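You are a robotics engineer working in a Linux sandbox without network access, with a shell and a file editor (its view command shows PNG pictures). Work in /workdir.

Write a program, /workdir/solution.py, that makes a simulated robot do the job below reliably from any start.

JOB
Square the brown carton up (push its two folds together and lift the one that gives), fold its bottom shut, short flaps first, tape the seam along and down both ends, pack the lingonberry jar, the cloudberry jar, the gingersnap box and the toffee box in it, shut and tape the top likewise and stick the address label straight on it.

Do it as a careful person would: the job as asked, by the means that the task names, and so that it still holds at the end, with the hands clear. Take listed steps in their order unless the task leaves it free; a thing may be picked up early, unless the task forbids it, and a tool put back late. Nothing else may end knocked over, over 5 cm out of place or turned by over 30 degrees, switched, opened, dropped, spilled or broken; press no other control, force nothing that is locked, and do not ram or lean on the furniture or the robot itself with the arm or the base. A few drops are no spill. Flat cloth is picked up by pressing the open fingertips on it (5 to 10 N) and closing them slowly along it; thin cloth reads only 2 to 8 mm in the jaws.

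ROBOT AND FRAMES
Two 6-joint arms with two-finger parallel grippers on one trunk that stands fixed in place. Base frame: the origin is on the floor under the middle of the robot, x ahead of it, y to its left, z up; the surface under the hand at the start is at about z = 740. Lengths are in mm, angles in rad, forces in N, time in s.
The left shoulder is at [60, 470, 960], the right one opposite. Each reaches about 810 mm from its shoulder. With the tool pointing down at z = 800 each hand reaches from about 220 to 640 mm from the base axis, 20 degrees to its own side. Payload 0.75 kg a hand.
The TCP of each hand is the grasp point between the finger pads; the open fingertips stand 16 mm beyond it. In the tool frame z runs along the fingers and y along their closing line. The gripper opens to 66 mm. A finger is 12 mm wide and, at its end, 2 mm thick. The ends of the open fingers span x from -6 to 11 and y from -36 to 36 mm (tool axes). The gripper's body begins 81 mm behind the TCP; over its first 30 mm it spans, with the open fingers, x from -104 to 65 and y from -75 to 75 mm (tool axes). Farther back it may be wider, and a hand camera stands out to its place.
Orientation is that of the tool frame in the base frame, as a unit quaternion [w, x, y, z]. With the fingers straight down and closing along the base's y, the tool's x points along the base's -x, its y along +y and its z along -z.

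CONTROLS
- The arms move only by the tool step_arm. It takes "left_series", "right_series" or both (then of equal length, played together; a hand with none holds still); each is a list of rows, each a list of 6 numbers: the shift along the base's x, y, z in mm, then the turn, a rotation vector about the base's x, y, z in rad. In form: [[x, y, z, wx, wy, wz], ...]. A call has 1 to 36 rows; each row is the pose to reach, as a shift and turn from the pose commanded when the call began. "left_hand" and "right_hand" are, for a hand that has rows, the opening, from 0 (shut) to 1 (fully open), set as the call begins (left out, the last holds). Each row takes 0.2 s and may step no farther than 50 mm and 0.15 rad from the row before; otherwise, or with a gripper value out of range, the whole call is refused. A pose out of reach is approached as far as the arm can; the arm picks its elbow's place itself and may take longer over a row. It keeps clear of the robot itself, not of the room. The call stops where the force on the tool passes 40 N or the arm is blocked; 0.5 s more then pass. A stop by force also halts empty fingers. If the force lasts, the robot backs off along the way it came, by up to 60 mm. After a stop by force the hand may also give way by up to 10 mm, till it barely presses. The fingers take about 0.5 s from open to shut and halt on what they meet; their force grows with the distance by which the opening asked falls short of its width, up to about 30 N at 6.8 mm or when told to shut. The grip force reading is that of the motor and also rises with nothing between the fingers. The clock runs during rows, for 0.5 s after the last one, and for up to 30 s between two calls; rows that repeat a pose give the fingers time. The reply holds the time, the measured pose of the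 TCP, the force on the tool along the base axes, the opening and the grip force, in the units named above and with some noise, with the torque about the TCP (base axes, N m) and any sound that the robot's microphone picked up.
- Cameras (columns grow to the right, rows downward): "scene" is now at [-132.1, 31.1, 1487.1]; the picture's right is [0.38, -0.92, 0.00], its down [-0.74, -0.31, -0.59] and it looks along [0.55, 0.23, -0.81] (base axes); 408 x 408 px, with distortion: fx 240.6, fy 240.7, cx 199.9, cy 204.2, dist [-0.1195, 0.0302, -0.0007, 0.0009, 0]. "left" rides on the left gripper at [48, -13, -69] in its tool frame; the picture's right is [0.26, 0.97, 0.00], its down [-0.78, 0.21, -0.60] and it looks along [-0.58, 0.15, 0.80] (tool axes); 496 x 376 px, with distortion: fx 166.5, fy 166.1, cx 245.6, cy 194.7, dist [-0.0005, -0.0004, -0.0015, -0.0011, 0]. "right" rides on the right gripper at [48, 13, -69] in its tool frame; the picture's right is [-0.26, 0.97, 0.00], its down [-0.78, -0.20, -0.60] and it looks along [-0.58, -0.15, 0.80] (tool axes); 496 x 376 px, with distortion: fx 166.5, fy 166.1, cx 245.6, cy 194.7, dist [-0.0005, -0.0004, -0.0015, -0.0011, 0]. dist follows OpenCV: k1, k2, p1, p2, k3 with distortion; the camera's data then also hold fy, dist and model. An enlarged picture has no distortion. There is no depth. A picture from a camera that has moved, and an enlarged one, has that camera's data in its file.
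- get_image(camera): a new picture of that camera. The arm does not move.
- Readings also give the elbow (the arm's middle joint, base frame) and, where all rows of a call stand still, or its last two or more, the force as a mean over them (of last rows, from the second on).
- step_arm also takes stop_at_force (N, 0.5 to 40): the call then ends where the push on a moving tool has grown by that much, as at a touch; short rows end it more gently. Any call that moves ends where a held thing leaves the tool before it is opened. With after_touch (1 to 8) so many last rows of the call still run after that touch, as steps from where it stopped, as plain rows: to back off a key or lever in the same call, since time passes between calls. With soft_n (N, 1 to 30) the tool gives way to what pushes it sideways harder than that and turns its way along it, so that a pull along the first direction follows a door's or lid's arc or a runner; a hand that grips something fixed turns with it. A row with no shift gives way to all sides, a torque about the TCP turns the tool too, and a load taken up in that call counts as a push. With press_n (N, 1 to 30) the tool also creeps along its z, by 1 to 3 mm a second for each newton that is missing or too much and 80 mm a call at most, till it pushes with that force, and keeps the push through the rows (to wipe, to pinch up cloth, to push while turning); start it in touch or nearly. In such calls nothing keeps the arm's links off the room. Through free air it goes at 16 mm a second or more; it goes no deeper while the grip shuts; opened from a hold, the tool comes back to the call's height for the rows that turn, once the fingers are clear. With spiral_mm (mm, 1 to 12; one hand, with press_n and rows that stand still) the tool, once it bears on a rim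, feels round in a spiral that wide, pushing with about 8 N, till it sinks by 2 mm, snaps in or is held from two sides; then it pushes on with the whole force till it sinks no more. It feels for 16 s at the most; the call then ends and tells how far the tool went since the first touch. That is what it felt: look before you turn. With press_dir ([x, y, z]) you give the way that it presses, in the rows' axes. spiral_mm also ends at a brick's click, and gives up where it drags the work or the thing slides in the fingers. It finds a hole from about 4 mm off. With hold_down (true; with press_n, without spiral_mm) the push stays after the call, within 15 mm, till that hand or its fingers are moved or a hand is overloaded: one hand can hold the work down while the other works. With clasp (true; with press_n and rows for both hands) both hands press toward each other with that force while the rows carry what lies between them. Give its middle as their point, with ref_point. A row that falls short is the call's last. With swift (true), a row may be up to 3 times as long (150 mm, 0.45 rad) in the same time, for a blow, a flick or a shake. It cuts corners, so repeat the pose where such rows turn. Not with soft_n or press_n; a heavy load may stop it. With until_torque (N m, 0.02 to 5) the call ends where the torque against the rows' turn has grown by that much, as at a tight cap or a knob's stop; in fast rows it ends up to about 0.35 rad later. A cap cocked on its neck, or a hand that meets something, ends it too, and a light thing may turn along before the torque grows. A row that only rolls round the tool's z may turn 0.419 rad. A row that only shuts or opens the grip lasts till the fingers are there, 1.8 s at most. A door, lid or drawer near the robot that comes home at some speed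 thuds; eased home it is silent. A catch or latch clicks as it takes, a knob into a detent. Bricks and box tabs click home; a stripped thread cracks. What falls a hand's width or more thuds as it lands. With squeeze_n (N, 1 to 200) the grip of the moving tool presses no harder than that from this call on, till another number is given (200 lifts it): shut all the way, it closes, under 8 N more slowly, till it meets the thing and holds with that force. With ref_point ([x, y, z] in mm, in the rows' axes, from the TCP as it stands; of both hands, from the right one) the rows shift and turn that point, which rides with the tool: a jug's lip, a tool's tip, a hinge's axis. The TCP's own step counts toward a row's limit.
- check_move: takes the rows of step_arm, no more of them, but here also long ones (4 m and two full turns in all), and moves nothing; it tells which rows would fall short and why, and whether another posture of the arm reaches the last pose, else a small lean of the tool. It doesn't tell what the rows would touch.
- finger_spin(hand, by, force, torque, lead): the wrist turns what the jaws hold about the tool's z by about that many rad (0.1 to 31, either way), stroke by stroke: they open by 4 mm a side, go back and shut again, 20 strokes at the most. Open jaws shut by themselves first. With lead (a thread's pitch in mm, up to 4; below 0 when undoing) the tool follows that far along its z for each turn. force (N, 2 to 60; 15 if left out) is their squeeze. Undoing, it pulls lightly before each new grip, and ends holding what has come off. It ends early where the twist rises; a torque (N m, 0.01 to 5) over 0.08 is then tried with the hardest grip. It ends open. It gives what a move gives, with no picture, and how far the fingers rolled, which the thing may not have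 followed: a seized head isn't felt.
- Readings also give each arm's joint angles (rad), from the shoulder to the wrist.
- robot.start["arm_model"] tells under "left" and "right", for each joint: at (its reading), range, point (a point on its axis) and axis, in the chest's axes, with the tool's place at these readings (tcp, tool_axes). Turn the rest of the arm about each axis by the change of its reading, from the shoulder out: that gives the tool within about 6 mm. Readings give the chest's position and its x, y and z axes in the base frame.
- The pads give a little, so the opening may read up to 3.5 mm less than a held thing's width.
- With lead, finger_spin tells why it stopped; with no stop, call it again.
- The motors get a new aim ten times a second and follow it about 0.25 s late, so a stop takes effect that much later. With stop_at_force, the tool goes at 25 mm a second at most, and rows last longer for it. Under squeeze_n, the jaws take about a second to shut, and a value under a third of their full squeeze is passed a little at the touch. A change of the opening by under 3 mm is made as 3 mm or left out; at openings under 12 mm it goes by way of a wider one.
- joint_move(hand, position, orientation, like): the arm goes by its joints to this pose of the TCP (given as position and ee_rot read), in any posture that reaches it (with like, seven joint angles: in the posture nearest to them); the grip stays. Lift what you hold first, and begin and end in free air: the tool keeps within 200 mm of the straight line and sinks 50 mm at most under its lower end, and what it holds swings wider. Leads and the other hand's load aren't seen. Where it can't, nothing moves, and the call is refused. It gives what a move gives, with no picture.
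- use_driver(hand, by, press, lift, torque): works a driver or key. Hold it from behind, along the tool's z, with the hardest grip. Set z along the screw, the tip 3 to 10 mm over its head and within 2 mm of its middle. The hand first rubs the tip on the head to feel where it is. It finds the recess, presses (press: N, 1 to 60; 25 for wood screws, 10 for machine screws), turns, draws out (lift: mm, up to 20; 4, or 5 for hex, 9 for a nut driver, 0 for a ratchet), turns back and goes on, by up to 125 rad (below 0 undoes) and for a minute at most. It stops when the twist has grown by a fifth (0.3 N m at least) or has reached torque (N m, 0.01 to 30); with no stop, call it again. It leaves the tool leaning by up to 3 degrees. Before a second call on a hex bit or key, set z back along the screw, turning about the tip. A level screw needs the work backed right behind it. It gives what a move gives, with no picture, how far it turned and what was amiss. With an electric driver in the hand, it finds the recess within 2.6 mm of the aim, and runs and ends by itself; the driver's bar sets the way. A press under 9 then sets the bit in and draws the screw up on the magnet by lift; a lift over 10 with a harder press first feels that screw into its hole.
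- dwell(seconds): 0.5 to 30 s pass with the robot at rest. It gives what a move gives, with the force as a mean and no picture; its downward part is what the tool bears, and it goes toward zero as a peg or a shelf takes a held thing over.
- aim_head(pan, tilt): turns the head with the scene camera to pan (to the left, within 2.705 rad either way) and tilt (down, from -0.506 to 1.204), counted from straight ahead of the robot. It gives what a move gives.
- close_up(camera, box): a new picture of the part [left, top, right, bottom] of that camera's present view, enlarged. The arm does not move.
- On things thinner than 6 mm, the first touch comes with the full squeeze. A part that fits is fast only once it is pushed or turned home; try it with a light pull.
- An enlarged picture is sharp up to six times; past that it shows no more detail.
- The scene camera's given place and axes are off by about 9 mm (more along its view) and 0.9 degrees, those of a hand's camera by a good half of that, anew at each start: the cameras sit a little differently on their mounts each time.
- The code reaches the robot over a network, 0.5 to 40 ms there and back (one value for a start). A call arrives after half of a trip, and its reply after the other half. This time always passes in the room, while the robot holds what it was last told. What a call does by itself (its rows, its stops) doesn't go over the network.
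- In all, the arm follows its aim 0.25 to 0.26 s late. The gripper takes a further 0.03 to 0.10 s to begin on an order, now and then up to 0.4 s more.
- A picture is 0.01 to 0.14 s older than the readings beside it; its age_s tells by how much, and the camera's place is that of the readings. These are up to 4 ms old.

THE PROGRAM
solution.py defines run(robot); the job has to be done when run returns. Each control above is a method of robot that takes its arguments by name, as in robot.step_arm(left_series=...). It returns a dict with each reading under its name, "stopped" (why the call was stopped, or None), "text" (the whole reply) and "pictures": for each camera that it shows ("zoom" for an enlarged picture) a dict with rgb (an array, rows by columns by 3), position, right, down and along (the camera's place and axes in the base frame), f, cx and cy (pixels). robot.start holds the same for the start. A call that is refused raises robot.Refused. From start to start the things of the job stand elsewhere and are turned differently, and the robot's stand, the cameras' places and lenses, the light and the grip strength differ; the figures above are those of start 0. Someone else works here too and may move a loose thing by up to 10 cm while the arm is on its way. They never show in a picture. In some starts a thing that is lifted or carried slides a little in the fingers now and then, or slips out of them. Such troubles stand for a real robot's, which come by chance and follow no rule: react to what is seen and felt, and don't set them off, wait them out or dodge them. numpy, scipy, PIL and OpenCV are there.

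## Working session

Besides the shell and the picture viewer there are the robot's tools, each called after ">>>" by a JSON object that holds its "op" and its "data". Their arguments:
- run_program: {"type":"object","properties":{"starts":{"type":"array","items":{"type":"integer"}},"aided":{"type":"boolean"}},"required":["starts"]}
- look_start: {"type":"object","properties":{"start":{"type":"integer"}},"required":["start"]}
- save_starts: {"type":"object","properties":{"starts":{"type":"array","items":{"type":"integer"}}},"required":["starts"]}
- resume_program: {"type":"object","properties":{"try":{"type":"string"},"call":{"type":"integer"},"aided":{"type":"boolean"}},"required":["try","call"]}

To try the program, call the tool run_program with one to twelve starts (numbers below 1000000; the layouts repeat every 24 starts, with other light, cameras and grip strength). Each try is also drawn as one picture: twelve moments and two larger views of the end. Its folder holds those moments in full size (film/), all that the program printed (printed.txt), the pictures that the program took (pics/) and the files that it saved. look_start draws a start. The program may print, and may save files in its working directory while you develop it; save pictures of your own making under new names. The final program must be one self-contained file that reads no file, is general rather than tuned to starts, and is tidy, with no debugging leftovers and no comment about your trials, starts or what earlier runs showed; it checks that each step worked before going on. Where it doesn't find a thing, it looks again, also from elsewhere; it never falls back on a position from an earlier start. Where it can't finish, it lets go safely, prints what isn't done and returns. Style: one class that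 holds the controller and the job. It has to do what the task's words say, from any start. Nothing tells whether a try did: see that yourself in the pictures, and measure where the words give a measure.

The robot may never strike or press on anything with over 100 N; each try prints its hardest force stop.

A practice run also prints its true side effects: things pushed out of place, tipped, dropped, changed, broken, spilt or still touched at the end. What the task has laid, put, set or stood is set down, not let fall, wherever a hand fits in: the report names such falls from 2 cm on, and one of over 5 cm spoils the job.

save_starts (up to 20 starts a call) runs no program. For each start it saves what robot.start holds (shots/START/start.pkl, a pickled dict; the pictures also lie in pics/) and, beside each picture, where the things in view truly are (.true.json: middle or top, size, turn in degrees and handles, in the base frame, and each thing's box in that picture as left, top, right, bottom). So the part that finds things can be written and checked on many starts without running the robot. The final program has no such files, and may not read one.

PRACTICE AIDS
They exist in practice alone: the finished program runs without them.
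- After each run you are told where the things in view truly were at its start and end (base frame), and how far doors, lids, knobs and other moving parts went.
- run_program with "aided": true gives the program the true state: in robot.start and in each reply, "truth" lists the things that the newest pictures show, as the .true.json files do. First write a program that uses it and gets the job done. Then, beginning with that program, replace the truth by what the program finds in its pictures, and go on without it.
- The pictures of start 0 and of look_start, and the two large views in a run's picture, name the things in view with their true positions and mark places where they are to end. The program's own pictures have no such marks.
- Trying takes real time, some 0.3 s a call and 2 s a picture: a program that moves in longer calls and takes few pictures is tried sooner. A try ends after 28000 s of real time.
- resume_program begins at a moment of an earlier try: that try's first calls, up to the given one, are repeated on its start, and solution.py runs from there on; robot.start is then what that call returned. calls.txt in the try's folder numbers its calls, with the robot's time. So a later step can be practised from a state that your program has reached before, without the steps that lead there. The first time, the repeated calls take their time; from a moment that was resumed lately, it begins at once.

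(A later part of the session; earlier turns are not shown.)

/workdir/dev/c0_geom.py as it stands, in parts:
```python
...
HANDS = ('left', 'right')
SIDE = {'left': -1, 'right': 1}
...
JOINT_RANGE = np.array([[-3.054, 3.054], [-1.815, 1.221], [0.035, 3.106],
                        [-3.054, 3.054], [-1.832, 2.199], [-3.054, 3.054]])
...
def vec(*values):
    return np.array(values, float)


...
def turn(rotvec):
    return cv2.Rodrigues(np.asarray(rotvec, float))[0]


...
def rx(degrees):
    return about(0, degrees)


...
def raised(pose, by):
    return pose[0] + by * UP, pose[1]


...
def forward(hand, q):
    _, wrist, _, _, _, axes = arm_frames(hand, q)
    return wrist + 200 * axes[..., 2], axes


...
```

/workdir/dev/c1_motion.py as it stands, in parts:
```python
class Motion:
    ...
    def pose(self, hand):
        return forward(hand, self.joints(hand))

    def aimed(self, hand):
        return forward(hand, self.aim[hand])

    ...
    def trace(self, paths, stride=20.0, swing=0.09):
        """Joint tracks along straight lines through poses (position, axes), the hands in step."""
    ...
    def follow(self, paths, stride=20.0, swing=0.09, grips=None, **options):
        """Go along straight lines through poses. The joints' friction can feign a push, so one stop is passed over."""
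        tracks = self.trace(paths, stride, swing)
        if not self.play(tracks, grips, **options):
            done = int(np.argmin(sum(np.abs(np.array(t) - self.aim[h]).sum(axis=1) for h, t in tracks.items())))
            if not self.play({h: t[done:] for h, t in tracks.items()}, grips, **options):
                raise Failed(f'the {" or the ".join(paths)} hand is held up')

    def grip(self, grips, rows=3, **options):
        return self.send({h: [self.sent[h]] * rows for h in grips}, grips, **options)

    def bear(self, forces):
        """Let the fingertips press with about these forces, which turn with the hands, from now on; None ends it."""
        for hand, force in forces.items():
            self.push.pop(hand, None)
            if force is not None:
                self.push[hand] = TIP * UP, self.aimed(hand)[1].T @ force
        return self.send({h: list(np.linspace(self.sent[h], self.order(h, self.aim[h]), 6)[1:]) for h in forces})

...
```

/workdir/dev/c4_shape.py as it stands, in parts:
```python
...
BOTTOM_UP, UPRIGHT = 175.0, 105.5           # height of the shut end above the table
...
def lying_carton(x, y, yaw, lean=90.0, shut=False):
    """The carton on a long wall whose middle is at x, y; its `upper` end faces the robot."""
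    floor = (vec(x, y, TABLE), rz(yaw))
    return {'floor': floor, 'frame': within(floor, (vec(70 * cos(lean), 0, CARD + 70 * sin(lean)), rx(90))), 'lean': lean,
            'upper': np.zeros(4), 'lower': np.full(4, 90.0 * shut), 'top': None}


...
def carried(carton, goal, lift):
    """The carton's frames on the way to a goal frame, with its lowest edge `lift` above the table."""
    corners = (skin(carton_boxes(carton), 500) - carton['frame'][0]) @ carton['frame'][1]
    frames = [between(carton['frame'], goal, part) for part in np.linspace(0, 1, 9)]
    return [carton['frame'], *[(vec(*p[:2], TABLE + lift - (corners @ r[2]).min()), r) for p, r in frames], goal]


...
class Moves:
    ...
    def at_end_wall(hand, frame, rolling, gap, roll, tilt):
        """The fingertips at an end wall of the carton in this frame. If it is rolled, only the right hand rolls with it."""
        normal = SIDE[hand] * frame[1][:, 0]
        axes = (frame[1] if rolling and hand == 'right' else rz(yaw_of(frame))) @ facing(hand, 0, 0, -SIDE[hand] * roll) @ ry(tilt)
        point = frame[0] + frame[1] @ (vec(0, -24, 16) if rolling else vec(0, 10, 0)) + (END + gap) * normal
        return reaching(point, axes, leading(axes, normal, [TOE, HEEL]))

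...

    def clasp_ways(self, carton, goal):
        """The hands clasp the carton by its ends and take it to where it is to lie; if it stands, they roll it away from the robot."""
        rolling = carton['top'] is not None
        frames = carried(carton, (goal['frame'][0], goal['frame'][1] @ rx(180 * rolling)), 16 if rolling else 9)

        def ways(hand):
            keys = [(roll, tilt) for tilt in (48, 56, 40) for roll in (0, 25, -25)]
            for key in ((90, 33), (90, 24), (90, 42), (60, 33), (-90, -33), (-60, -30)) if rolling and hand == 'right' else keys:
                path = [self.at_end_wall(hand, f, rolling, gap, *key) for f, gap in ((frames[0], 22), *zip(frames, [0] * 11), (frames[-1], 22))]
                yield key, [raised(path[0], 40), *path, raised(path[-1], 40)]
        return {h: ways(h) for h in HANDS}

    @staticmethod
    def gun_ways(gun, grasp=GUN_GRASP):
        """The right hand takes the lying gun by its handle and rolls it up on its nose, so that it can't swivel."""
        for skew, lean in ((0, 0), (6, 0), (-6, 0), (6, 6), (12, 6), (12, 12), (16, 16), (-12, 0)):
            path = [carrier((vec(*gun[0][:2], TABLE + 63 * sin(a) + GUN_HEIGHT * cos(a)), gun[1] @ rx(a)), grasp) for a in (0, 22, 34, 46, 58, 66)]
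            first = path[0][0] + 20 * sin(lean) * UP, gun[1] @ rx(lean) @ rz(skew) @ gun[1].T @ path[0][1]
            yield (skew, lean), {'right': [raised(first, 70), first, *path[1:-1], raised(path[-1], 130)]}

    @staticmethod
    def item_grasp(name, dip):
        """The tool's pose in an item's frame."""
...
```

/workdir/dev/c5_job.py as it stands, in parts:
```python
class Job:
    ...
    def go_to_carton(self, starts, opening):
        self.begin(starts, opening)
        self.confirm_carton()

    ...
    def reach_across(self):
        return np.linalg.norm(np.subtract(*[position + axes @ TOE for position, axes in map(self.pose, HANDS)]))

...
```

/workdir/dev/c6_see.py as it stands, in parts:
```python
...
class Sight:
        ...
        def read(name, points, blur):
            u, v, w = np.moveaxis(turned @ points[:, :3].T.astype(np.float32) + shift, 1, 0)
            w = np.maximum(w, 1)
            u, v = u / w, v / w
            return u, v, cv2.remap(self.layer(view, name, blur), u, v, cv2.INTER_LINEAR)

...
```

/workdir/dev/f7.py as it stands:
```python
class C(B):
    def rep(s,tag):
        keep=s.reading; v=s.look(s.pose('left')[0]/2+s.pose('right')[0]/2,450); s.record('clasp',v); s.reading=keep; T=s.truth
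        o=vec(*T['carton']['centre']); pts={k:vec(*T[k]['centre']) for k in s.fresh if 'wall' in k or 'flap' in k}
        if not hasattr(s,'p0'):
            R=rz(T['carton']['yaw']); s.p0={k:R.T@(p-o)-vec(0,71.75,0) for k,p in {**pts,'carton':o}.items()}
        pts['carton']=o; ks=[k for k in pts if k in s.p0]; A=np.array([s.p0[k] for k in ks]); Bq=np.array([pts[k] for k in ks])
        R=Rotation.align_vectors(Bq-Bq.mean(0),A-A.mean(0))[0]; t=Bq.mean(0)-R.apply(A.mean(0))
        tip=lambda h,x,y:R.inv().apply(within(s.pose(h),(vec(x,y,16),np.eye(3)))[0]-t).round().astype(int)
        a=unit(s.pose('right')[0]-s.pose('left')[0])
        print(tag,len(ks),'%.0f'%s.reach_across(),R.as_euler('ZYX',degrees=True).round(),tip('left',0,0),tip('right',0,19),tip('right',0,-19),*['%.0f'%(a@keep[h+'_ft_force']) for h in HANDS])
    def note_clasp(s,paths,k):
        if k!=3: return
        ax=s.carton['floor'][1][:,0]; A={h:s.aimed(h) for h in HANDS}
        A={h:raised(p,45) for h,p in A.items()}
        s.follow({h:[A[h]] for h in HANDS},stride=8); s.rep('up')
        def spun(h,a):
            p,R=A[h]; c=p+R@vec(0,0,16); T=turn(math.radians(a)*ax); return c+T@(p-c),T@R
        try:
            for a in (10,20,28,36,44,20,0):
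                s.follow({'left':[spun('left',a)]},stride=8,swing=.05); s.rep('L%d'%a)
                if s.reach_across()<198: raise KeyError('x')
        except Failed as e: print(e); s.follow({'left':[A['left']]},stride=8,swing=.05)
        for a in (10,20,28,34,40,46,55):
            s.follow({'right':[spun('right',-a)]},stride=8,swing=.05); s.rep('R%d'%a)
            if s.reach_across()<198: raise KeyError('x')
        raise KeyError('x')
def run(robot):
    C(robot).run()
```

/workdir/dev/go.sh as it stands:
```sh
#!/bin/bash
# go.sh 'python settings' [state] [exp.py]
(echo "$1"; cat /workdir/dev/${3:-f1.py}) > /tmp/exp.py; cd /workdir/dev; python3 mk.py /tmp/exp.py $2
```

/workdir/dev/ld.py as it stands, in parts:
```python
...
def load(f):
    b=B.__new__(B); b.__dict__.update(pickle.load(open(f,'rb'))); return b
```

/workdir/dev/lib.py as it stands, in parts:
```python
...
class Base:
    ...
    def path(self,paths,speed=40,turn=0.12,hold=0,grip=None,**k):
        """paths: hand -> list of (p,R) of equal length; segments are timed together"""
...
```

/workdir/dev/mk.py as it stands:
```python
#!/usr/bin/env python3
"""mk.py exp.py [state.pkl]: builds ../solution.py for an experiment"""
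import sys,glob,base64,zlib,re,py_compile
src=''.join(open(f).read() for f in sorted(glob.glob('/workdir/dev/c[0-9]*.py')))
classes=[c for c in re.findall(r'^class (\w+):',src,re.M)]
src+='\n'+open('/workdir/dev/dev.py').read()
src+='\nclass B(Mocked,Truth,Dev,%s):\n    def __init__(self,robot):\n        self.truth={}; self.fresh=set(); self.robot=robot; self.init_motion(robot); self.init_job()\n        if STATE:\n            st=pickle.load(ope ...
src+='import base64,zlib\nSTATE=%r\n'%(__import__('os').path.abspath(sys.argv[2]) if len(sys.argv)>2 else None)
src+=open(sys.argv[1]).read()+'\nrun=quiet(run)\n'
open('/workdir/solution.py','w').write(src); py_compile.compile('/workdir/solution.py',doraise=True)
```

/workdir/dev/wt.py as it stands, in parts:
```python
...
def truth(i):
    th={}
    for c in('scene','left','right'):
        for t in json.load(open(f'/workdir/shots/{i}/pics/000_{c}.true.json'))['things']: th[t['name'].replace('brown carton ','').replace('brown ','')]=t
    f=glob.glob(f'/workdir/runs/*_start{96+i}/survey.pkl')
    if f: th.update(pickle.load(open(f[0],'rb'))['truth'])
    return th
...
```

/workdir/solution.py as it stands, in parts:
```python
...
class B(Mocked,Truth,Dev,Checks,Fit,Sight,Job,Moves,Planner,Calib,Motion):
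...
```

>>> {"op": "resume_program", "data": {"try": "098_start129", "call": 235, "aided": true}}

```text
start 129: the program ran to its end; ended at 492 s after 37 calls; force stops 0; side effects: none; picture: runs/102_start129/film.png
truly, at the start (base frame, mm): brown carton middle [360.0, -170.0, 742.0], turned -90.0 degrees; lingonberry jar middle [289.0, 81.0, 781.0], turned 88.0 degrees; brown carton inside top [315.0, -170.0, 813.0], turned -90.0 degrees; cloudberry jar middle [293.0, 191.0, 781.0], turned 88.0 degrees; gingersnap box middle [376.0, 78.0, 768.0], turned 88.0 degrees; toffee box middle [380.0, 188.0, 765.0], turned 88.0 degrees; address label middle [484.0, 130.0, 815.0], turned -90.0 degrees; brown carton left wall middle [360.0, -140.0, 748.0], turned to 2.0 degrees (shut 90.0, open 0.0); brown carton left top flap middle [442.0, -140.0, 748.0], turned to 0.0 degrees (shut 90.0, open 0.0); brown carton front top flap middle [446.0, -170.0, 742.0], turned to 0.0 degrees (shut 90.0, open 0.0); preserve board middle [333.0, 135.0, 744.0], turned 88.0 degrees; brown carton left bottom flap middle [278.0, -140.0, 748.0], turned to 0.0 degrees (shut 90.0, open 0.0); brown carton front bottom flap middle [274.0, -170.0, 742.0], turned to 0.0 degrees (shut 90.0, open 0.0); brown carton back wall middle [360.0, -310.0, 751.0], turned to 178.0 degrees (shut 90.0, open 0.0); brown carton back top flap middle [446.0, -310.0, 751.0], turned to 0.0 degrees (shut 90.0, open 0.0); label feeder middle [510.0, 130.0, 777.0], turned -90.0 degrees
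truly, at the end (base frame, mm): brown carton middle [273.0, -183.0, 861.0], turned -50.0 degrees; lingonberry jar middle [289.0, 81.0, 781.0], turned 88.0 degrees; brown carton inside top [328.0, -136.0, 906.0], turned -50.0 degrees; cloudberry jar middle [293.0, 191.0, 781.0], turned 88.0 degrees; gingersnap box middle [376.0, 78.0, 768.0], turned 88.0 degrees; toffee box middle [380.0, 188.0, 765.0], turned 88.0 degrees; address label middle [484.0, 130.0, 815.0], turned -90.0 degrees; brown carton left bottom flap middle [285.0, -88.0, 908.0], turned to 90.0 degrees (shut 90.0, open 0.0); brown carton right bottom flap middle [373.0, -187.0, 906.0], turned to 93.6 degrees (shut 90.0, open 0.0); brown carton right wall middle [395.0, -215.0, 861.0], turned to 88.3 degrees (shut 90.0, open 0.0); brown carton left wall middle [263.0, -60.0, 861.0], turned to 88.3 degrees (shut 90.0, open 0.0); brown carton back bottom flap middle [358.0, -116.0, 912.0], turned to 90.3 degrees (shut 90.0, open 0.0); brown carton front bottom flap middle [300.0, -160.0, 912.0], turned to 90.3 degrees (shut 90.0, open 0.0); brown carton back wall middle [385.0, -92.0, 861.0], turned to 91.7 degrees (shut 90.0, open 0.0); brown carton right top flap middle [395.0, -215.0, 779.0], turned to 0.1 degrees (shut 90.0, open 0.0); brown carton left top flap middle [263.0, -60.0, 779.0], turned to 0.2 degrees (shut 90.0, open 0.0)
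truly, parts that move: brown carton left wall turns from 90 (shut) to 0 (open) degrees: 2 at the start, 2 to 88.3 on the way, 88.3 at the end; brown carton left top flap turns from 90 (shut) to 0 (open) degrees: 0 at the start, 0 to 0.2 on the way, 0.2 at the end; brown carton front top flap turns from 90 (shut) to 0 (open) degrees: 0 at the start, 0 to 0.8 on the way, 0.8 at the end; brown carton left bottom flap turns from 90 (shut) to 0 (open) degrees: 0 at the start, 0 to 91.8 on the way, 90 at the end; brown carton front bottom flap turns from 90 (shut) to 0 (open) degrees: 0 at the start, 0 to 90.3 on the way, 90.3 at the end; brown carton back wall turns from 90 (shut) to 0 (open) degrees: 178 at the start, 91.7 to 178 on the way, 91.7 at the end; brown carton back top flap turns from 90 (shut) to 0 (open) degrees: 0 at the start, 0 to 0 on the way, 0 at the end; brown carton right bottom flap turns from 90 (shut) to 0 (open) degrees: 94.2 at the start, 93.6 to 94.2 on the way, 93.6 at the end
EXC KeyError('x') [('run', 1965), ('do_job', 1947), ('roll_over', 1562), ('lay_down', 1581), ('note_clasp', 2652)]
```

```bash
cd /workdir/dev; d=$(ls -d ../runs/*/ | tail -1); cat $d/log.txt | cut -c1-150
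```

```text
== 235 roll_over 452s cpu 1
up 10 208 [-49.   0.   0.] [-102  -21   17] [107 -21  -3] [107 -21  35] -14 19
L10 10 209 [-49.   0.  -0.] [-103  -20   18] [107 -21  -3] [107 -21  35] -26 17
L20 10 208 [-49.   0.  -0.] [-102  -20   19] [106 -21  -3] [106 -21  35] -26 17
L28 10 208 [-49.   0.  -0.] [-102  -20   19] [106 -21  -3] [106 -21  35] -26 17
L36 10 208 [-49.   0.  -0.] [-102  -20   18] [106 -21  -3] [106 -21  35] -26 16
L44 10 208 [-48.   0.  -0.] [-102  -19   17] [106 -21  -3] [106 -21  35] -27 17
L20 10 208 [-48.   0.  -0.] [-102  -20   18] [106 -22  -3] [106 -22  35] 6 17
L0 10 208 [-48.   0.  -0.] [-102  -21   17] [107 -21  -3] [107 -21  35] 5 16
R10 10 208 [-49.   0. -10.] [-102  -22   17] [107 -21  -3] [107 -21  35] 5 10
R20 10 209 [-49.   0. -19.] [-102  -22   17] [107 -21  -2] [107 -21  36] 5 10
R28 10 204 [-48.   2.  -2.] [-97  -4  65] [109 -17  54] [108   0  88] 12 3
R34 10 189 [-50.   0.   0.] [-80   5  78] [111  -9  58] [110  12  90] 8 0
EXC KeyError('x') [('run', 1965), ('do_job', 1947), ('roll_over', 1562), ('lay_down', 1581), ('note_clasp', 2652)]
```

```bash
cd /workdir/dev; python3 - <<'EOF'
s=open('f7.py').read(); k=s.index('    def note_clasp')
open('f7.py','w').write(s[:k].replace("if not hasattr(s,'p0')","if tag=='up'")+'''    def note_clasp(s,paths,k):
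        if k!=3: return
        n=s.tries['roll_over',BOTTOM_UP]; print('variant',n)
        ax=s.carton['floor'][1][:,0]; A0={h:s.aimed(h) for h in HANDS}
        A={h:raised(p,30) for h,p in A0.items()}
        if n==2: s.bear({h:-SIDE[h]*19*ax for h in HANDS})
        if n==3: s.grip({'right':12})
        s.follow({h:[A[h]] for h in HANDS},stride=8); s.rep('up')
        def spun(h,a):
            p,R=A[h]; c=p+R@vec(0,0,16); T=turn(math.radians(a)*ax); return c+T@(p-c),T@R
        try:
          for a in {1:(-12,-24,-34,-44),2:(15,24,32,40,50),3:(15,24,32,40,50)}[n]:
            s.follow({'right':[spun('right',-a)]},stride=8,swing=.05); s.rep('R%d'%a)
            if s.reach_across()<198: break
        except Failed as e: print(e)
        if n==3: raise KeyError('x')
        if s.reach_across()>198:
            s.follow({'right':[A['right']]},stride=8,swing=.05); s.follow({h:[raised(A0[h],-12)] for h in HANDS},stride=8)
        s.reach_across=lambda:(s.__dict__.pop('reach_across'),0)[1]
def run(robot):
    C(robot).run()
''')
EOF
./go.sh 'MISHAPS=0' ../runs/098_start129/at235.pkl f7.py
```

```text
(no output)
```

>>> {"op": "resume_program", "data": {"try": "098_start129", "call": 235, "aided": true}}

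```text
start 129: the program ran to its end; ended at 577 s after 84 calls; force stops 0; side effects: none; picture: runs/103_start129/film.png
truly, at the start (base frame, mm): brown carton middle [360.0, -170.0, 742.0], turned -90.0 degrees; lingonberry jar middle [289.0, 81.0, 781.0], turned 88.0 degrees; brown carton inside top [315.0, -170.0, 813.0], turned -90.0 degrees; cloudberry jar middle [293.0, 191.0, 781.0], turned 88.0 degrees; gingersnap box middle [376.0, 78.0, 768.0], turned 88.0 degrees; toffee box middle [380.0, 188.0, 765.0], turned 88.0 degrees; address label middle [484.0, 130.0, 815.0], turned -90.0 degrees; brown carton left wall middle [360.0, -140.0, 748.0], turned to 2.0 degrees (shut 90.0, open 0.0); brown carton left top flap middle [442.0, -140.0, 748.0], turned to 0.0 degrees (shut 90.0, open 0.0); brown carton front top flap middle [446.0, -170.0, 742.0], turned to 0.0 degrees (shut 90.0, open 0.0); preserve board middle [333.0, 135.0, 744.0], turned 88.0 degrees; brown carton left bottom flap middle [278.0, -140.0, 748.0], turned to 0.0 degrees (shut 90.0, open 0.0); brown carton front bottom flap middle [274.0, -170.0, 742.0], turned to 0.0 degrees (shut 90.0, open 0.0); brown carton back wall middle [360.0, -310.0, 751.0], turned to 178.0 degrees (shut 90.0, open 0.0); brown carton back top flap middle [446.0, -310.0, 751.0], turned to 0.0 degrees (shut 90.0, open 0.0); label feeder middle [510.0, 130.0, 777.0], turned -90.0 degrees
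truly, at the end (base frame, mm): brown carton middle [402.0, -94.0, 896.0], turned -62.0 degrees; lingonberry jar middle [289.0, 81.0, 781.0], turned 88.0 degrees; cloudberry jar middle [293.0, 191.0, 781.0], turned 88.0 degrees; gingersnap box middle [376.0, 78.0, 768.0], turned 88.0 degrees; toffee box middle [380.0, 188.0, 765.0], turned 88.0 degrees; address label middle [484.0, 130.0, 815.0], turned -90.0 degrees; brown carton front top flap middle [327.0, -135.0, 885.0], turned to 1.4 degrees (shut 90.0, open 0.0); brown carton right top flap middle [387.0, -220.0, 815.0], turned to 0.0 degrees (shut 90.0, open 0.0); brown carton left top flap middle [291.0, -41.0, 815.0], turned to 0.2 degrees (shut 90.0, open 0.0); brown carton left wall middle [363.0, -2.0, 825.0], turned to 88.3 degrees (shut 90.0, open 0.0); brown carton right wall middle [459.0, -182.0, 825.0], turned to 88.3 degrees (shut 90.0, open 0.0); brown carton front bottom flap middle [450.0, -69.0, 867.0], turned to 90.2 degrees (shut 90.0, open 0.0); brown carton back top flap middle [343.0, -130.0, 745.0], turned to 2.2 degrees (shut 90.0, open 0.0); brown carton back wall middle [419.0, -90.0, 753.0], turned to 91.7 degrees (shut 90.0, open 0.0); preserve board middle [333.0, 135.0, 744.0], turned 88.0 degrees; blue tape gun middle [377.0, -508.0, 769.0], turned 5.0 degrees
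truly, parts that move: brown carton left wall turns from 90 (shut) to 0 (open) degrees: 2 at the start, 2 to 88.3 on the way, 88.3 at the end; brown carton left top flap turns from 90 (shut) to 0 (open) degrees: 0 at the start, 0 to 0.2 on the way, 0.2 at the end; brown carton front top flap turns from 90 (shut) to 0 (open) degrees: 0 at the start, 0 to 1.4 on the way, 1.4 at the end; brown carton left bottom flap turns from 90 (shut) to 0 (open) degrees: 0 at the start, 0 to 91.8 on the way, 89.9 at the end; brown carton front bottom flap turns from 90 (shut) to 0 (open) degrees: 0 at the start, 0 to 90.3 on the way, 90.2 at the end; brown carton back wall turns from 90 (shut) to 0 (open) degrees: 178 at the start, 91.7 to 178 on the way, 91.7 at the end; brown carton back top flap turns from 90 (shut) to 0 (open) degrees: 0 at the start, 0 to 2.3 on the way, 2.2 at the end; brown carton right bottom flap turns from 90 (shut) to 0 (open) degrees: 94.2 at the start, 93.3 to 94.2 on the way, 93.3 at the end
EXC KeyError('x') [('run', 1965), ('do_job', 1947), ('roll_over', 1562), ('lay_down', 1581), ('note_clasp', 2653)]
```

```bash
cd /workdir/dev; d=$(ls -d ../runs/*/ | tail -1); cat $d/log.txt | cut -c1-150
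```

```text
== 235 roll_over 452s cpu 0
variant 1
up 10 208 [-50.   0.   0.] [-102  -21   15] [107 -22  -2] [107 -22  36] -15 18
R-12 10 207 [-50.  -0.  12.] [-102  -20   18] [106 -22  -2] [106 -22  36] -10 6
R-24 10 208 [-49.  -1.  23.] [-102  -19   21] [107 -22  -3] [107 -23  35] -9 7
the right hand cannot reach [ 403. -247.  914.]
265 500s carton 450 0.57 [ 355. -138.] -50 lean 88 [90. 89. 89. 91.] | err [0. 1.] -0 tilt 90 lean 88 [90. 94. 90. 90.]
== 265 roll_over 500s cpu 3
variant 2
up 10 208 [-49.   0.   0.] [-101  -22   20] [107 -23  -3] [107 -23  35] -19 24
R15 10 207 [-49.   0. -15.] [-101  -22   20] [107 -22  -2] [107 -23  36] -17 17
R24 10 208 [-49.   1. -24.] [-101  -22   20] [108 -23  -1] [108 -23  37] -18 18
R32 10 177 [-68.  -0.  -0.] [-64 -27  74] [110   9  42] [103  27  74] -0 0
297 548s carton 450 0.56 [ 331. -128.] -68 lean 88 [91. 89. 89. 91.] | err [-0.  2.] 0 tilt 90 lean 88 [90. 94. 90. 90.]
== 297 roll_over 548s cpu 5
variant 3
up 10 207 [-68.  -0.  -0.] [-102  -20    9] [106 -21  -8] [106 -22  30] -11 12
R15 10 207 [-68.   0. -15.] [-102  -22    8] [106 -22  -8] [106 -22  30] -10 11
R24 10 207 [-69.   0. -24.] [-102  -23   10] [106 -22  -7] [106 -22  31] -7 11
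R32 9 197 [-64.   0. -75.] [-105 -115  -71] [  91 -105 -104] [  92 -131  -76] 0 1
EXC KeyError('x') [('run', 1965), ('do_job', 1947), ('roll_over', 1562), ('lay_down', 1581), ('note_clasp', 2653)]
```

```bash
cd /workdir/dev; python3 - <<'EOF'
s=open('f7.py').read(); k=s.index('    def note_clasp')
open('f7.py','w').write(s[:k]+'''    def go_to_carton(s,starts,grips): return B.go_to_carton(s,starts,{'left':30,'right':0})
    def note_clasp(s,paths,k):
        if k!=3: return
        ax=s.carton['floor'][1][:,0]; A0={h:s.aimed(h) for h in HANDS}
        A={h:raised(p,30) for h,p in A0.items()}
        s.follow({h:[A[h]] for h in HANDS},stride=8); s.rep('up')
        def spun(h,a):
            p,R=A[h]; c=p+R@vec(0,0,16); T=turn(math.radians(a)*ax); return c+T@(p-c),T@R
        for h in HANDS[::-1]:
          try:
            for a in (15,24,32,40,50,0):
              s.follow({h:[spun(h,-a)]},stride=8,swing=.05); s.rep(h+'%d'%a)
              if s.reach_across()<198: raise KeyError('x')
          except Failed as e: print(e)
        raise KeyError('x')
def run(robot):
    C(robot).run()
''')
EOF
./go.sh 'MISHAPS=0' ../runs/098_start129/at235.pkl f7.py
```

```text
(no output)
```

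>>> {"op": "resume_program", "data": {"try": "098_start129", "call": 235, "aided": true}}

```text
start 129: the program ran to its end; ended at 483 s after 24 calls; force stops 0; side effects: none; picture: runs/104_start129/film.png
truly, at the start (base frame, mm): brown carton middle [360.0, -170.0, 742.0], turned -90.0 degrees; lingonberry jar middle [289.0, 81.0, 781.0], turned 88.0 degrees; brown carton inside top [315.0, -170.0, 813.0], turned -90.0 degrees; cloudberry jar middle [293.0, 191.0, 781.0], turned 88.0 degrees; gingersnap box middle [376.0, 78.0, 768.0], turned 88.0 degrees; toffee box middle [380.0, 188.0, 765.0], turned 88.0 degrees; address label middle [484.0, 130.0, 815.0], turned -90.0 degrees; brown carton left wall middle [360.0, -140.0, 748.0], turned to 2.0 degrees (shut 90.0, open 0.0); brown carton left top flap middle [442.0, -140.0, 748.0], turned to 0.0 degrees (shut 90.0, open 0.0); brown carton front top flap middle [446.0, -170.0, 742.0], turned to 0.0 degrees (shut 90.0, open 0.0); preserve board middle [333.0, 135.0, 744.0], turned 88.0 degrees; brown carton left bottom flap middle [278.0, -140.0, 748.0], turned to 0.0 degrees (shut 90.0, open 0.0); brown carton front bottom flap middle [274.0, -170.0, 742.0], turned to 0.0 degrees (shut 90.0, open 0.0); brown carton back wall middle [360.0, -310.0, 751.0], turned to 178.0 degrees (shut 90.0, open 0.0); brown carton back top flap middle [446.0, -310.0, 751.0], turned to 0.0 degrees (shut 90.0, open 0.0); label feeder middle [510.0, 130.0, 777.0], turned -90.0 degrees
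truly, at the end (base frame, mm): brown carton middle [402.0, -90.0, 885.0], turned -49.0 degrees; lingonberry jar middle [289.0, 81.0, 781.0], turned 88.0 degrees; cloudberry jar middle [293.0, 191.0, 781.0], turned 88.0 degrees; gingersnap box middle [376.0, 78.0, 768.0], turned 88.0 degrees; toffee box middle [380.0, 188.0, 765.0], turned 88.0 degrees; address label middle [484.0, 130.0, 815.0], turned -90.0 degrees; brown carton right top flap middle [408.0, -222.0, 814.0], turned to 0.0 degrees (shut 90.0, open 0.0); brown carton front top flap middle [337.0, -147.0, 885.0], turned to 1.0 degrees (shut 90.0, open 0.0); brown carton left top flap middle [274.0, -69.0, 813.0], turned to 0.2 degrees (shut 90.0, open 0.0); brown carton right wall middle [470.0, -168.0, 814.0], turned to 88.3 degrees (shut 90.0, open 0.0); brown carton left wall middle [336.0, -15.0, 813.0], turned to 88.3 degrees (shut 90.0, open 0.0); brown carton left bottom flap middle [395.0, -11.0, 814.0], turned to 90.5 degrees (shut 90.0, open 0.0); brown carton back top flap middle [340.0, -150.0, 742.0], turned to 1.2 degrees (shut 90.0, open 0.0); preserve board middle [333.0, 135.0, 744.0], turned 88.0 degrees; blue tape gun middle [377.0, -508.0, 769.0], turned 5.0 degrees; parcel leaflet middle [710.0, -170.0, 873.0], turned -90.0 degrees
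truly, parts that move: brown carton left wall turns from 90 (shut) to 0 (open) degrees: 2 at the start, 2 to 88.3 on the way, 88.3 at the end; brown carton left top flap turns from 90 (shut) to 0 (open) degrees: 0 at the start, 0 to 0.2 on the way, 0.2 at the end; brown carton front top flap turns from 90 (shut) to 0 (open) degrees: 0 at the start, 0 to 1 on the way, 1 at the end; brown carton left bottom flap turns from 90 (shut) to 0 (open) degrees: 0 at the start, 0 to 91.8 on the way, 90.5 at the end; brown carton front bottom flap turns from 90 (shut) to 0 (open) degrees: 0 at the start, 0 to 90.3 on the way, 90.3 at the end; brown carton back wall turns from 90 (shut) to 0 (open) degrees: 178 at the start, 91.7 to 178 on the way, 91.7 at the end; brown carton back top flap turns from 90 (shut) to 0 (open) degrees: 0 at the start, 0 to 1.2 on the way, 1.2 at the end; brown carton right bottom flap turns from 90 (shut) to 0 (open) degrees: 94.2 at the start, 92.6 to 94.2 on the way, 92.6 at the end
EXC KeyError('x') [('run', 1965), ('do_job', 1947), ('roll_over', 1562), ('lay_down', 1581), ('note_clasp', 2650)]
```

```bash
cd /workdir/dev; d=$(ls -d ../runs/*/ | tail -1); cat $d/log.txt | cut -c1-150
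```

```text
== 235 roll_over 452s cpu 0
up 10 208 [-49.   0.   0.] [-102  -16   11] [107 -19  -6] [107 -19  32] -11 17
right15 10 209 [-49.   1. -15.] [-102  -19   13] [107 -19  -5] [107 -20  33] -11 10
right24 10 208 [-50.   1. -24.] [-103  -21   11] [107 -19  -4] [106 -20  34] -10 10
right32 9 201 [-55.   1. -52.] [-97 -92 -28] [105 -73 -30] [102 -87   5] 0 3
right40 9 190 [-51.  -0. -82.] [ -91 -125  -77] [ 100 -105  -92] [  99 -131  -64] -0 1
EXC KeyError('x') [('run', 1965), ('do_job', 1947), ('roll_over', 1562), ('lay_down', 1581), ('note_clasp', 2650)]
```

```bash
cd /workdir/dev; sed -i 's/for h in HANDS\[::-1\]:/for h in HANDS:/; s/raised(p,30)/raised(p,60)/; s/(15,24,32,40,50,0)/(12,20,24,27,30,33,36,40,50,0)/' f7.py; ./go.sh 'MISHAPS=0' ../runs/098_start129/at235.pkl f7.py
```

```text
(no output)
```

>>> {"op": "resume_program", "data": {"try": "098_start129", "call": 235, "aided": true}}

```text
start 129: the program ran to its end; ended at 498 s after 46 calls; force stops 0; side effects: none; picture: runs/105_start129/film.png
truly, at the start (base frame, mm): brown carton middle [360.0, -170.0, 742.0], turned -90.0 degrees; lingonberry jar middle [289.0, 81.0, 781.0], turned 88.0 degrees; brown carton inside top [315.0, -170.0, 813.0], turned -90.0 degrees; cloudberry jar middle [293.0, 191.0, 781.0], turned 88.0 degrees; gingersnap box middle [376.0, 78.0, 768.0], turned 88.0 degrees; toffee box middle [380.0, 188.0, 765.0], turned 88.0 degrees; address label middle [484.0, 130.0, 815.0], turned -90.0 degrees; brown carton left wall middle [360.0, -140.0, 748.0], turned to 2.0 degrees (shut 90.0, open 0.0); brown carton left top flap middle [442.0, -140.0, 748.0], turned to 0.0 degrees (shut 90.0, open 0.0); brown carton front top flap middle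 [446.0, -170.0, 742.0], turned to 0.0 degrees (shut 90.0, open 0.0); preserve board middle [333.0, 135.0, 744.0], turned 88.0 degrees; brown carton left bottom flap middle [278.0, -140.0, 748.0], turned to 0.0 degrees (shut 90.0, open 0.0); brown carton front bottom flap middle [274.0, -170.0, 742.0], turned to 0.0 degrees (shut 90.0, open 0.0); brown carton back wall middle [360.0, -310.0, 751.0], turned to 178.0 degrees (shut 90.0, open 0.0); brown carton back top flap middle [446.0, -310.0, 751.0], turned to 0.0 degrees (shut 90.0, open 0.0); label feeder middle [510.0, 130.0, 777.0], turned -90.0 degrees
truly, at the end (base frame, mm): brown carton middle [251.0, -255.0, 862.0], turned -41.0 degrees; lingonberry jar middle [289.0, 81.0, 781.0], turned 88.0 degrees; brown carton inside top [298.0, -201.0, 906.0], turned -41.0 degrees; cloudberry jar middle [293.0, 191.0, 781.0], turned 88.0 degrees; gingersnap box middle [376.0, 78.0, 768.0], turned 88.0 degrees; toffee box middle [380.0, 188.0, 765.0], turned 88.0 degrees; address label middle [484.0, 130.0, 815.0], turned -90.0 degrees; brown carton right bottom flap middle [350.0, -245.0, 906.0], turned to 93.7 degrees (shut 90.0, open 0.0); brown carton right wall middle [376.0, -269.0, 862.0], turned to 88.3 degrees (shut 90.0, open 0.0); brown carton back bottom flap middle [325.0, -176.0, 912.0], turned to 90.3 degrees (shut 90.0, open 0.0); brown carton left bottom flap middle [249.0, -159.0, 908.0], turned to 89.9 degrees (shut 90.0, open 0.0); brown carton front bottom flap middle [274.0, -228.0, 912.0], turned to 90.3 degrees (shut 90.0, open 0.0); brown carton left wall middle [223.0, -135.0, 862.0], turned to 88.3 degrees (shut 90.0, open 0.0); brown carton back wall middle [348.0, -149.0, 862.0], turned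 to 91.7 degrees (shut 90.0, open 0.0); brown carton back top flap middle [347.0, -150.0, 775.0], turned to 1.3 degrees (shut 90.0, open 0.0); brown carton left top flap middle [223.0, -135.0, 779.0], turned to 0.4 degrees (shut 90.0, open 0.0)
truly, parts that move: brown carton left wall turns from 90 (shut) to 0 (open) degrees: 2 at the start, 2 to 88.3 on the way, 88.3 at the end; brown carton left top flap turns from 90 (shut) to 0 (open) degrees: 0 at the start, 0 to 0.4 on the way, 0.4 at the end; brown carton front top flap turns from 90 (shut) to 0 (open) degrees: 0 at the start, 0 to 0.8 on the way, 0.8 at the end; brown carton left bottom flap turns from 90 (shut) to 0 (open) degrees: 0 at the start, 0 to 91.8 on the way, 89.9 at the end; brown carton front bottom flap turns from 90 (shut) to 0 (open) degrees: 0 at the start, 0 to 90.3 on the way, 90.3 at the end; brown carton back wall turns from 90 (shut) to 0 (open) degrees: 178 at the start, 91.7 to 178 on the way, 91.7 at the end; brown carton back top flap turns from 90 (shut) to 0 (open) degrees: 0 at the start, 0 to 1.3 on the way, 1.3 at the end; brown carton right bottom flap turns from 90 (shut) to 0 (open) degrees: 94.2 at the start, 93.7 to 94.2 on the way, 93.7 at the end
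EXC KeyError('x') [('run', 1965), ('do_job', 1947), ('roll_over', 1562), ('lay_down', 1581), ('note_clasp', 2650)]
```

```bash
cd /workdir/dev; d=$(ls -d ../runs/*/ | tail -1); cat $d/log.txt | cut -c1-150
```

```text
== 235 roll_over 452s cpu 0
up 10 208 [-49.   0.  -0.] [-103  -18   15] [106 -19  -4] [107 -19  34] -12 18
left12 10 208 [-49.   1.  -0.] [-103  -21   15] [106 -19  -4] [106 -20  34] 6 18
left20 10 208 [-49.   0.  -0.] [-103  -21   16] [106 -19  -4] [106 -20  34] 6 18
left24 10 208 [-49.   1.  -0.] [-102  -21   14] [106 -19  -4] [106 -19  34] 6 17
left27 10 208 [-49.   0.  -0.] [-102  -20   14] [106 -19  -5] [106 -19  33] 7 17
left30 10 207 [-49.   1.  -0.] [-102  -21   15] [106 -19  -4] [106 -19  34] 4 18
left33 10 208 [-49.   1.  -1.] [-102  -20   15] [106 -18  -4] [106 -19  34] 4 17
left36 10 208 [-49.   1.  -1.] [-103  -21   16] [106 -19  -5] [106 -19  33] -2 15
left40 10 208 [-49.   1.  -2.] [-102  -21   16] [106 -18  -5] [106 -20  33] -7 15
left50 10 208 [-49.   1.  -3.] [-102  -21   16] [106 -18  -4] [106 -21  34] -6 14
left0 10 208 [-49.   1.  -4.] [-103  -19   14] [107 -18  -4] [106 -21  34] -26 15
right12 10 208 [-49.   0. -16.] [-103  -22   16] [106 -18  -3] [106 -21  35] -24 11
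right20 10 209 [-49.   1. -24.] [-103  -22   16] [107 -18  -4] [106 -21  34] -21 10
right24 10 208 [-49.   1. -28.] [-103  -23   15] [106 -18  -3] [106 -21  35] -20 11
right27 10 209 [-49.   1. -31.] [-103  -22   15] [107 -18  -3] [106 -21  35] -19 12
right30 9 191 [-42.   1.   4.] [-99  89  81] [89 50 65] [91 71 96] -14 -1
EXC KeyError('x') [('run', 1965), ('do_job', 1947), ('roll_over', 1562), ('lay_down', 1581), ('note_clasp', 2650)]
```

```bash
cd /workdir/dev; cat > /tmp/t2.py <<'EOF'
import sys,pickle; sys.path.insert(0,'/workdir/dev')
from c0_geom import *
np.set_printoptions(precision=2, suppress=True, linewidth=190)
print(np.degrees(JOINT_RANGE).round().tolist())
for d,a,b in (('105_start129',274,290),('102_start129',266,290),('101_start129',266,290),('087_start101',361,364)):
  print(d)
  for r in [r for r in pickle.load(open('../runs/'+d+'/trace.pkl','rb')) if a<=r['n']<=b and r['name']=='step_arm'][-4:]:
    p,R=forward('right',r['right']['read']); q=np.roll(Rotation.from_matrix(R).as_quat(),1)
    print(r['n'],r['t'],p.round(),q,np.degrees(r['right']['read']).round(),r['right']['T'],r['right']['w'],r['heard'])
EOF
python3 /tmp/t2.py; tail -4 ../runs/105_start129/calls.txt | cut -c1-300
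```

```text
[[-175.0, 175.0], [-104.0, 70.0], [2.0, 178.0], [-175.0, 175.0], [-105.0, 126.0], [-175.0, 175.0]]
105_start129
274 495.0 [ 394. -242.  956.] [-0.62  0.77 -0.08 -0.1 ] [  5.  18. 121. -96. -79. -33.] [0.28 0.02 0.07] 0.0 
276 495.9 [ 394. -242.  957.] [-0.6   0.79 -0.1  -0.12] [  6.  17. 120. -99. -78. -28.] [0.25 0.05 0.13] 0.0 
278 496.9 [ 394. -242.  958.] [-0.58  0.8  -0.11 -0.13] [   6.   16.  119. -101.  -77.  -24.] [0.26 0.02 0.1 ] 0.0 
280 497.9 [ 385. -234.  957.] [-0.56  0.81 -0.11 -0.16] [   8.   16.  118. -104.  -77.  -20.] [-0.04 -0.1  -0.16] 0.0 
102_start129
267 489.7 [ 393. -243.  941.] [-0.62  0.77 -0.08 -0.1 ] [  5.  21. 122. -96. -79. -37.] [0.28 0.   0.05] 35.7 
269 490.9 [ 391. -240.  941.] [-0.57  0.8  -0.11 -0.14] [   7.   19.  120. -101.  -76.  -26.] [0.15 0.01 0.06] 36.0 
271 492.0 [ 384. -232.  942.] [-0.54  0.81 -0.13 -0.18] [   9.   17.  118. -105.  -76.  -17.] [0.3  0.11 0.17] 36.0 
101_start129
267 486.2 [ 429. -251.  927.] [-0.6   0.77 -0.16 -0.13] [  4.  24. 116. -96. -76. -25.] [0.23 0.02 0.08] 35.7 
269 487.4 [ 433. -252.  928.] [-0.59  0.78 -0.18 -0.14] [  4.  24. 115. -98. -75. -21.] [0.26 0.01 0.09] 35.7 
271 488.5 [ 430. -242.  930.] [-0.57  0.79 -0.19 -0.16] [   6.   23.  114. -100.  -75.  -16.] [-0.18 -0.11 -0.31] 36.0 
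087_start101
361 639.0 [ 409. -245.  913.] [-0.68  0.73 -0.04 -0.08] [  4.  32. 117. -92. -87. -49.] [0.27 0.   0.02] 32.2 
362 640.3 [ 414. -244.  926.] [-0.64  0.75 -0.1  -0.13] [  4.  28. 116. -94. -83. -34.] [ 0.24 -0.01  0.04] 32.2 
363 641.6 [ 421. -244.  932.] [-0.6   0.76 -0.18 -0.19] [  5.  25. 115. -98. -80. -19.] [0.26 0.03 0.09] 32.2 
364 643.0 [ 424. -239.  933.] [-0.54  0.77 -0.25 -0.24] [   6.   24.  112. -102.  -77.   -4.] [0.08 0.05 0.01] 32.2 
278 496.9 s step_arm
279 496.9 s close_up
280 497.9 s step_arm
281 497.9 s close_up
```

```bash
cd /workdir/dev; python3 - <<'EOF'
s=open('f7.py').read(); k=s.index('    def go_to_carton')
open('f7.py','w').write(s[:k]+'''    def clasp_ways(self, carton, goal):
        frames = carried(carton, (goal['frame'][0], goal['frame'][1] @ rx(180)), 16)
        def ways(hand):
            for key in ((45,33),(50,38),(40,33),(30,33)) if hand == 'right' else [(roll, tilt) for tilt in (48, 56, 40) for roll in (0, 25, -25)]:
                path = [self.at_end_wall(hand, f, True, gap, *key) for f, gap in ((frames[0], 22), *zip(frames[:3], [0] * 11))]
                yield key, [raised(path[0], 40), *path, raised(path[-1], 40)]
        return {h: ways(h) for h in HANDS}
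    def lying_place(s,c,b=0): return 0,lying_carton(420,-170,-70,shut=True)
    def note_clasp(s,paths,k):
        if k!=3: return
        ax=s.carton['floor'][1][:,0]; A0={h:s.aimed(h) for h in HANDS}
        A={h:raised(p,30) for h,p in A0.items()}
        s.follow({h:[A[h]] for h in HANDS},stride=8); s.rep('up'); print([s.pose(h)[1][2,2].round(2) for h in HANDS],s.truth['carton']['centre'])
        def spun(h,a):
            p,R=A[h]; c=p+R@vec(0,0,16); T=turn(math.radians(a)*ax); return c+T@(p-c),T@R
        for a in (15,30,45,60,30,0,-10,-20,-30):
            s.follow({'right':[spun('right',-a)]},stride=8,swing=.05); s.rep('%d %.2f'%(a,s.pose('right')[1][2,2]))
            if s.reach_across()<198: raise KeyError('x')
        raise KeyError('x')
def run(robot):
    C(robot).run()
''')
EOF
./go.sh 'MISHAPS=0' ../runs/098_start129/at235.pkl f7.py; sed -n '/^== 94/,/^== 233/p' ../runs/098_start120/log.txt | cut -c1-130
```

```text
== 94 stand_up 159s cpu 39
119 197s carton 450 0.46 [ 356. -102.] -70 lean 82 [ 8.  2. -0.  3.] | err [24. -3.] 0 tilt 0 lean 70 [0. 0. 0. 0.]
== 119 stand_up 197s cpu 46
138 227s carton 450 0.69 [345. -53.] -70 lean 72 [-1.  0.  2.  1.] | err [0. 2.] 1 tilt 0 lean 72 [0. 0. 0. 0.]
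== 138 square_up 227s cpu 51
163 270s carton 450 0.67 [ 371. -125.] -70 lean 89 [-2. -3.  2.  1.] | err [0. 2.] 0 tilt 0 lean 89 [0. 0. 0. 0.]
== 163 stand_up 270s cpu 53
Mishap: there is no room to stand the carton up.
172 281s carton 450 0.68 [ 371. -125.] -70 lean 89 [-2. -4.  2.  1.] | err [0. 2.] 0 tilt 0 lean 89 [0. 0. 0. 0.]
173    see15 gun 0.76 [ 321. -357.] [-0.  1.  0.] 0 tilt 0
174    see15 label 0.78 [422. 283.] [1. 0. 0.] 0 tilt 0
175    see15 toffee 0.56 [208. 338.] [ 0. -1.  0.] 0 tilt 0
176    see15 ginger 0.67 [222. 447.] [-1. -1.  0.] 1 tilt 0
177    see15 cloudb 0.93 [295. 327.] [ 0. -1.  0.]  tilt 0
178    see15 lingon 0.94 [308. 436.] [-0. -1.  0.]  tilt 0
== 178 stand_up 281s cpu 55
203 315s carton 450 0.67 [361. -89.] -70 lean 89 [-2. -2.  2.  1.] | err [0. 3.] 0 tilt 0 lean 89 [0. 0. 0. 0.]
== 203 stand_up 315s cpu 57
221 340s carton 450 0.48 [ 361. -103.] -70 lean 88 [ 5.  1. -1.  3.] | err [34. -3.] 0 tilt 0 lean 73 [0. 0. 0. 0.]
== 221 stand_up 340s cpu 59
   pick carry the carton -1 6
233 365s carton 450 0.59 [ 330. -103.] -91 lean 89 [ 2.  1. -0.  1.] | err [-1.  4.] -0 tilt 90 lean 88 [ 1.  1. -0.  1.]
== 233 stand_up 365s cpu 61
```

>>> {"op": "resume_program", "data": {"try": "098_start129", "call": 235, "aided": true}}

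```text
start 129: the program ran to its end; ended at 478 s after 18 calls; force stops 0; side effects: none; picture: runs/106_start129/film.png
truly, at the start (base frame, mm): brown carton middle [360.0, -170.0, 742.0], turned -90.0 degrees; lingonberry jar middle [289.0, 81.0, 781.0], turned 88.0 degrees; brown carton inside top [315.0, -170.0, 813.0], turned -90.0 degrees; cloudberry jar middle [293.0, 191.0, 781.0], turned 88.0 degrees; gingersnap box middle [376.0, 78.0, 768.0], turned 88.0 degrees; toffee box middle [380.0, 188.0, 765.0], turned 88.0 degrees; address label middle [484.0, 130.0, 815.0], turned -90.0 degrees; brown carton left wall middle [360.0, -140.0, 748.0], turned to 2.0 degrees (shut 90.0, open 0.0); brown carton left top flap middle [442.0, -140.0, 748.0], turned to 0.0 degrees (shut 90.0, open 0.0); brown carton front top flap middle [446.0, -170.0, 742.0], turned to 0.0 degrees (shut 90.0, open 0.0); preserve board middle [333.0, 135.0, 744.0], turned 88.0 degrees; brown carton left bottom flap middle [278.0, -140.0, 748.0], turned to 0.0 degrees (shut 90.0, open 0.0); brown carton front bottom flap middle [274.0, -170.0, 742.0], turned to 0.0 degrees (shut 90.0, open 0.0); brown carton back wall middle [360.0, -310.0, 751.0], turned to 178.0 degrees (shut 90.0, open 0.0); brown carton back top flap middle [446.0, -310.0, 751.0], turned to 0.0 degrees (shut 90.0, open 0.0); label feeder middle [510.0, 130.0, 777.0], turned -90.0 degrees
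truly, at the end (base frame, mm): brown carton middle [299.0, -166.0, 861.0], turned -54.0 degrees; lingonberry jar middle [289.0, 81.0, 781.0], turned 88.0 degrees; cloudberry jar middle [293.0, 191.0, 781.0], turned 88.0 degrees; gingersnap box middle [376.0, 78.0, 768.0], turned 88.0 degrees; toffee box middle [380.0, 188.0, 765.0], turned 88.0 degrees; address label middle [484.0, 130.0, 815.0], turned -90.0 degrees; brown carton right bottom flap middle [398.0, -178.0, 906.0], turned to 94.1 degrees (shut 90.0, open 0.0); brown carton right wall middle [418.0, -208.0, 861.0], turned to 88.3 degrees (shut 90.0, open 0.0); brown carton left wall middle [298.0, -43.0, 861.0], turned to 88.3 degrees (shut 90.0, open 0.0); brown carton front bottom flap middle [328.0, -145.0, 912.0], turned to 90.3 degrees (shut 90.0, open 0.0); brown carton back bottom flap middle [388.0, -106.0, 912.0], turned to 90.4 degrees (shut 90.0, open 0.0); brown carton right top flap middle [418.0, -208.0, 779.0], turned to 0.0 degrees (shut 90.0, open 0.0); brown carton back wall middle [417.0, -85.0, 861.0], turned to 91.7 degrees (shut 90.0, open 0.0); brown carton left top flap middle [298.0, -43.0, 779.0], turned to 0.2 degrees (shut 90.0, open 0.0); brown carton front top flap middle [299.0, -166.0, 775.0], turned to 0.8 degrees (shut 90.0, open 0.0); preserve board middle [333.0, 135.0, 744.0], turned 88.0 degrees
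truly, parts that move: brown carton left wall turns from 90 (shut) to 0 (open) degrees: 2 at the start, 2 to 88.3 on the way, 88.3 at the end; brown carton left top flap turns from 90 (shut) to 0 (open) degrees: 0 at the start, 0 to 0.2 on the way, 0.2 at the end; brown carton front top flap turns from 90 (shut) to 0 (open) degrees: 0 at the start, 0 to 0.8 on the way, 0.8 at the end; brown carton left bottom flap turns from 90 (shut) to 0 (open) degrees: 0 at the start, 0 to 91.8 on the way, 91.1 at the end; brown carton front bottom flap turns from 90 (shut) to 0 (open) degrees: 0 at the start, 0 to 90.3 on the way, 90.3 at the end; brown carton back wall turns from 90 (shut) to 0 (open) degrees: 178 at the start, 91.7 to 178 on the way, 91.7 at the end; brown carton back top flap turns from 90 (shut) to 0 (open) degrees: 0 at the start, 0 to 0 on the way, 0 at the end; brown carton right bottom flap turns from 90 (shut) to 0 (open) degrees: 94.2 at the start, 94.1 to 94.2 on the way, 94.1 at the end
EXC KeyError('x') [('run', 1965), ('do_job', 1947), ('roll_over', 1562), ('lay_down', 1581), ('note_clasp', 2655)]
```

```bash
cd /workdir/dev; d=$(ls -d ../runs/*/ | tail -1); cat $d/log.txt | cut -c1-150
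```

```text
== 235 roll_over 452s cpu 1
up 10 190 [-55.   0.   0.] [-85 -34  67] [106 -33  47] [103  -6  74] -2 -1
[np.float64(-0.66), np.float64(-0.38)] [291.9, -167.1, 861.0]
15 -0.47 10 189 [-55.   0.   0.] [-85 -35  68] [107 -35  51] [103  -2  70] 1 -6
EXC KeyError('x') [('run', 1965), ('do_job', 1947), ('roll_over', 1562), ('lay_down', 1581), ('note_clasp', 2655)]
```

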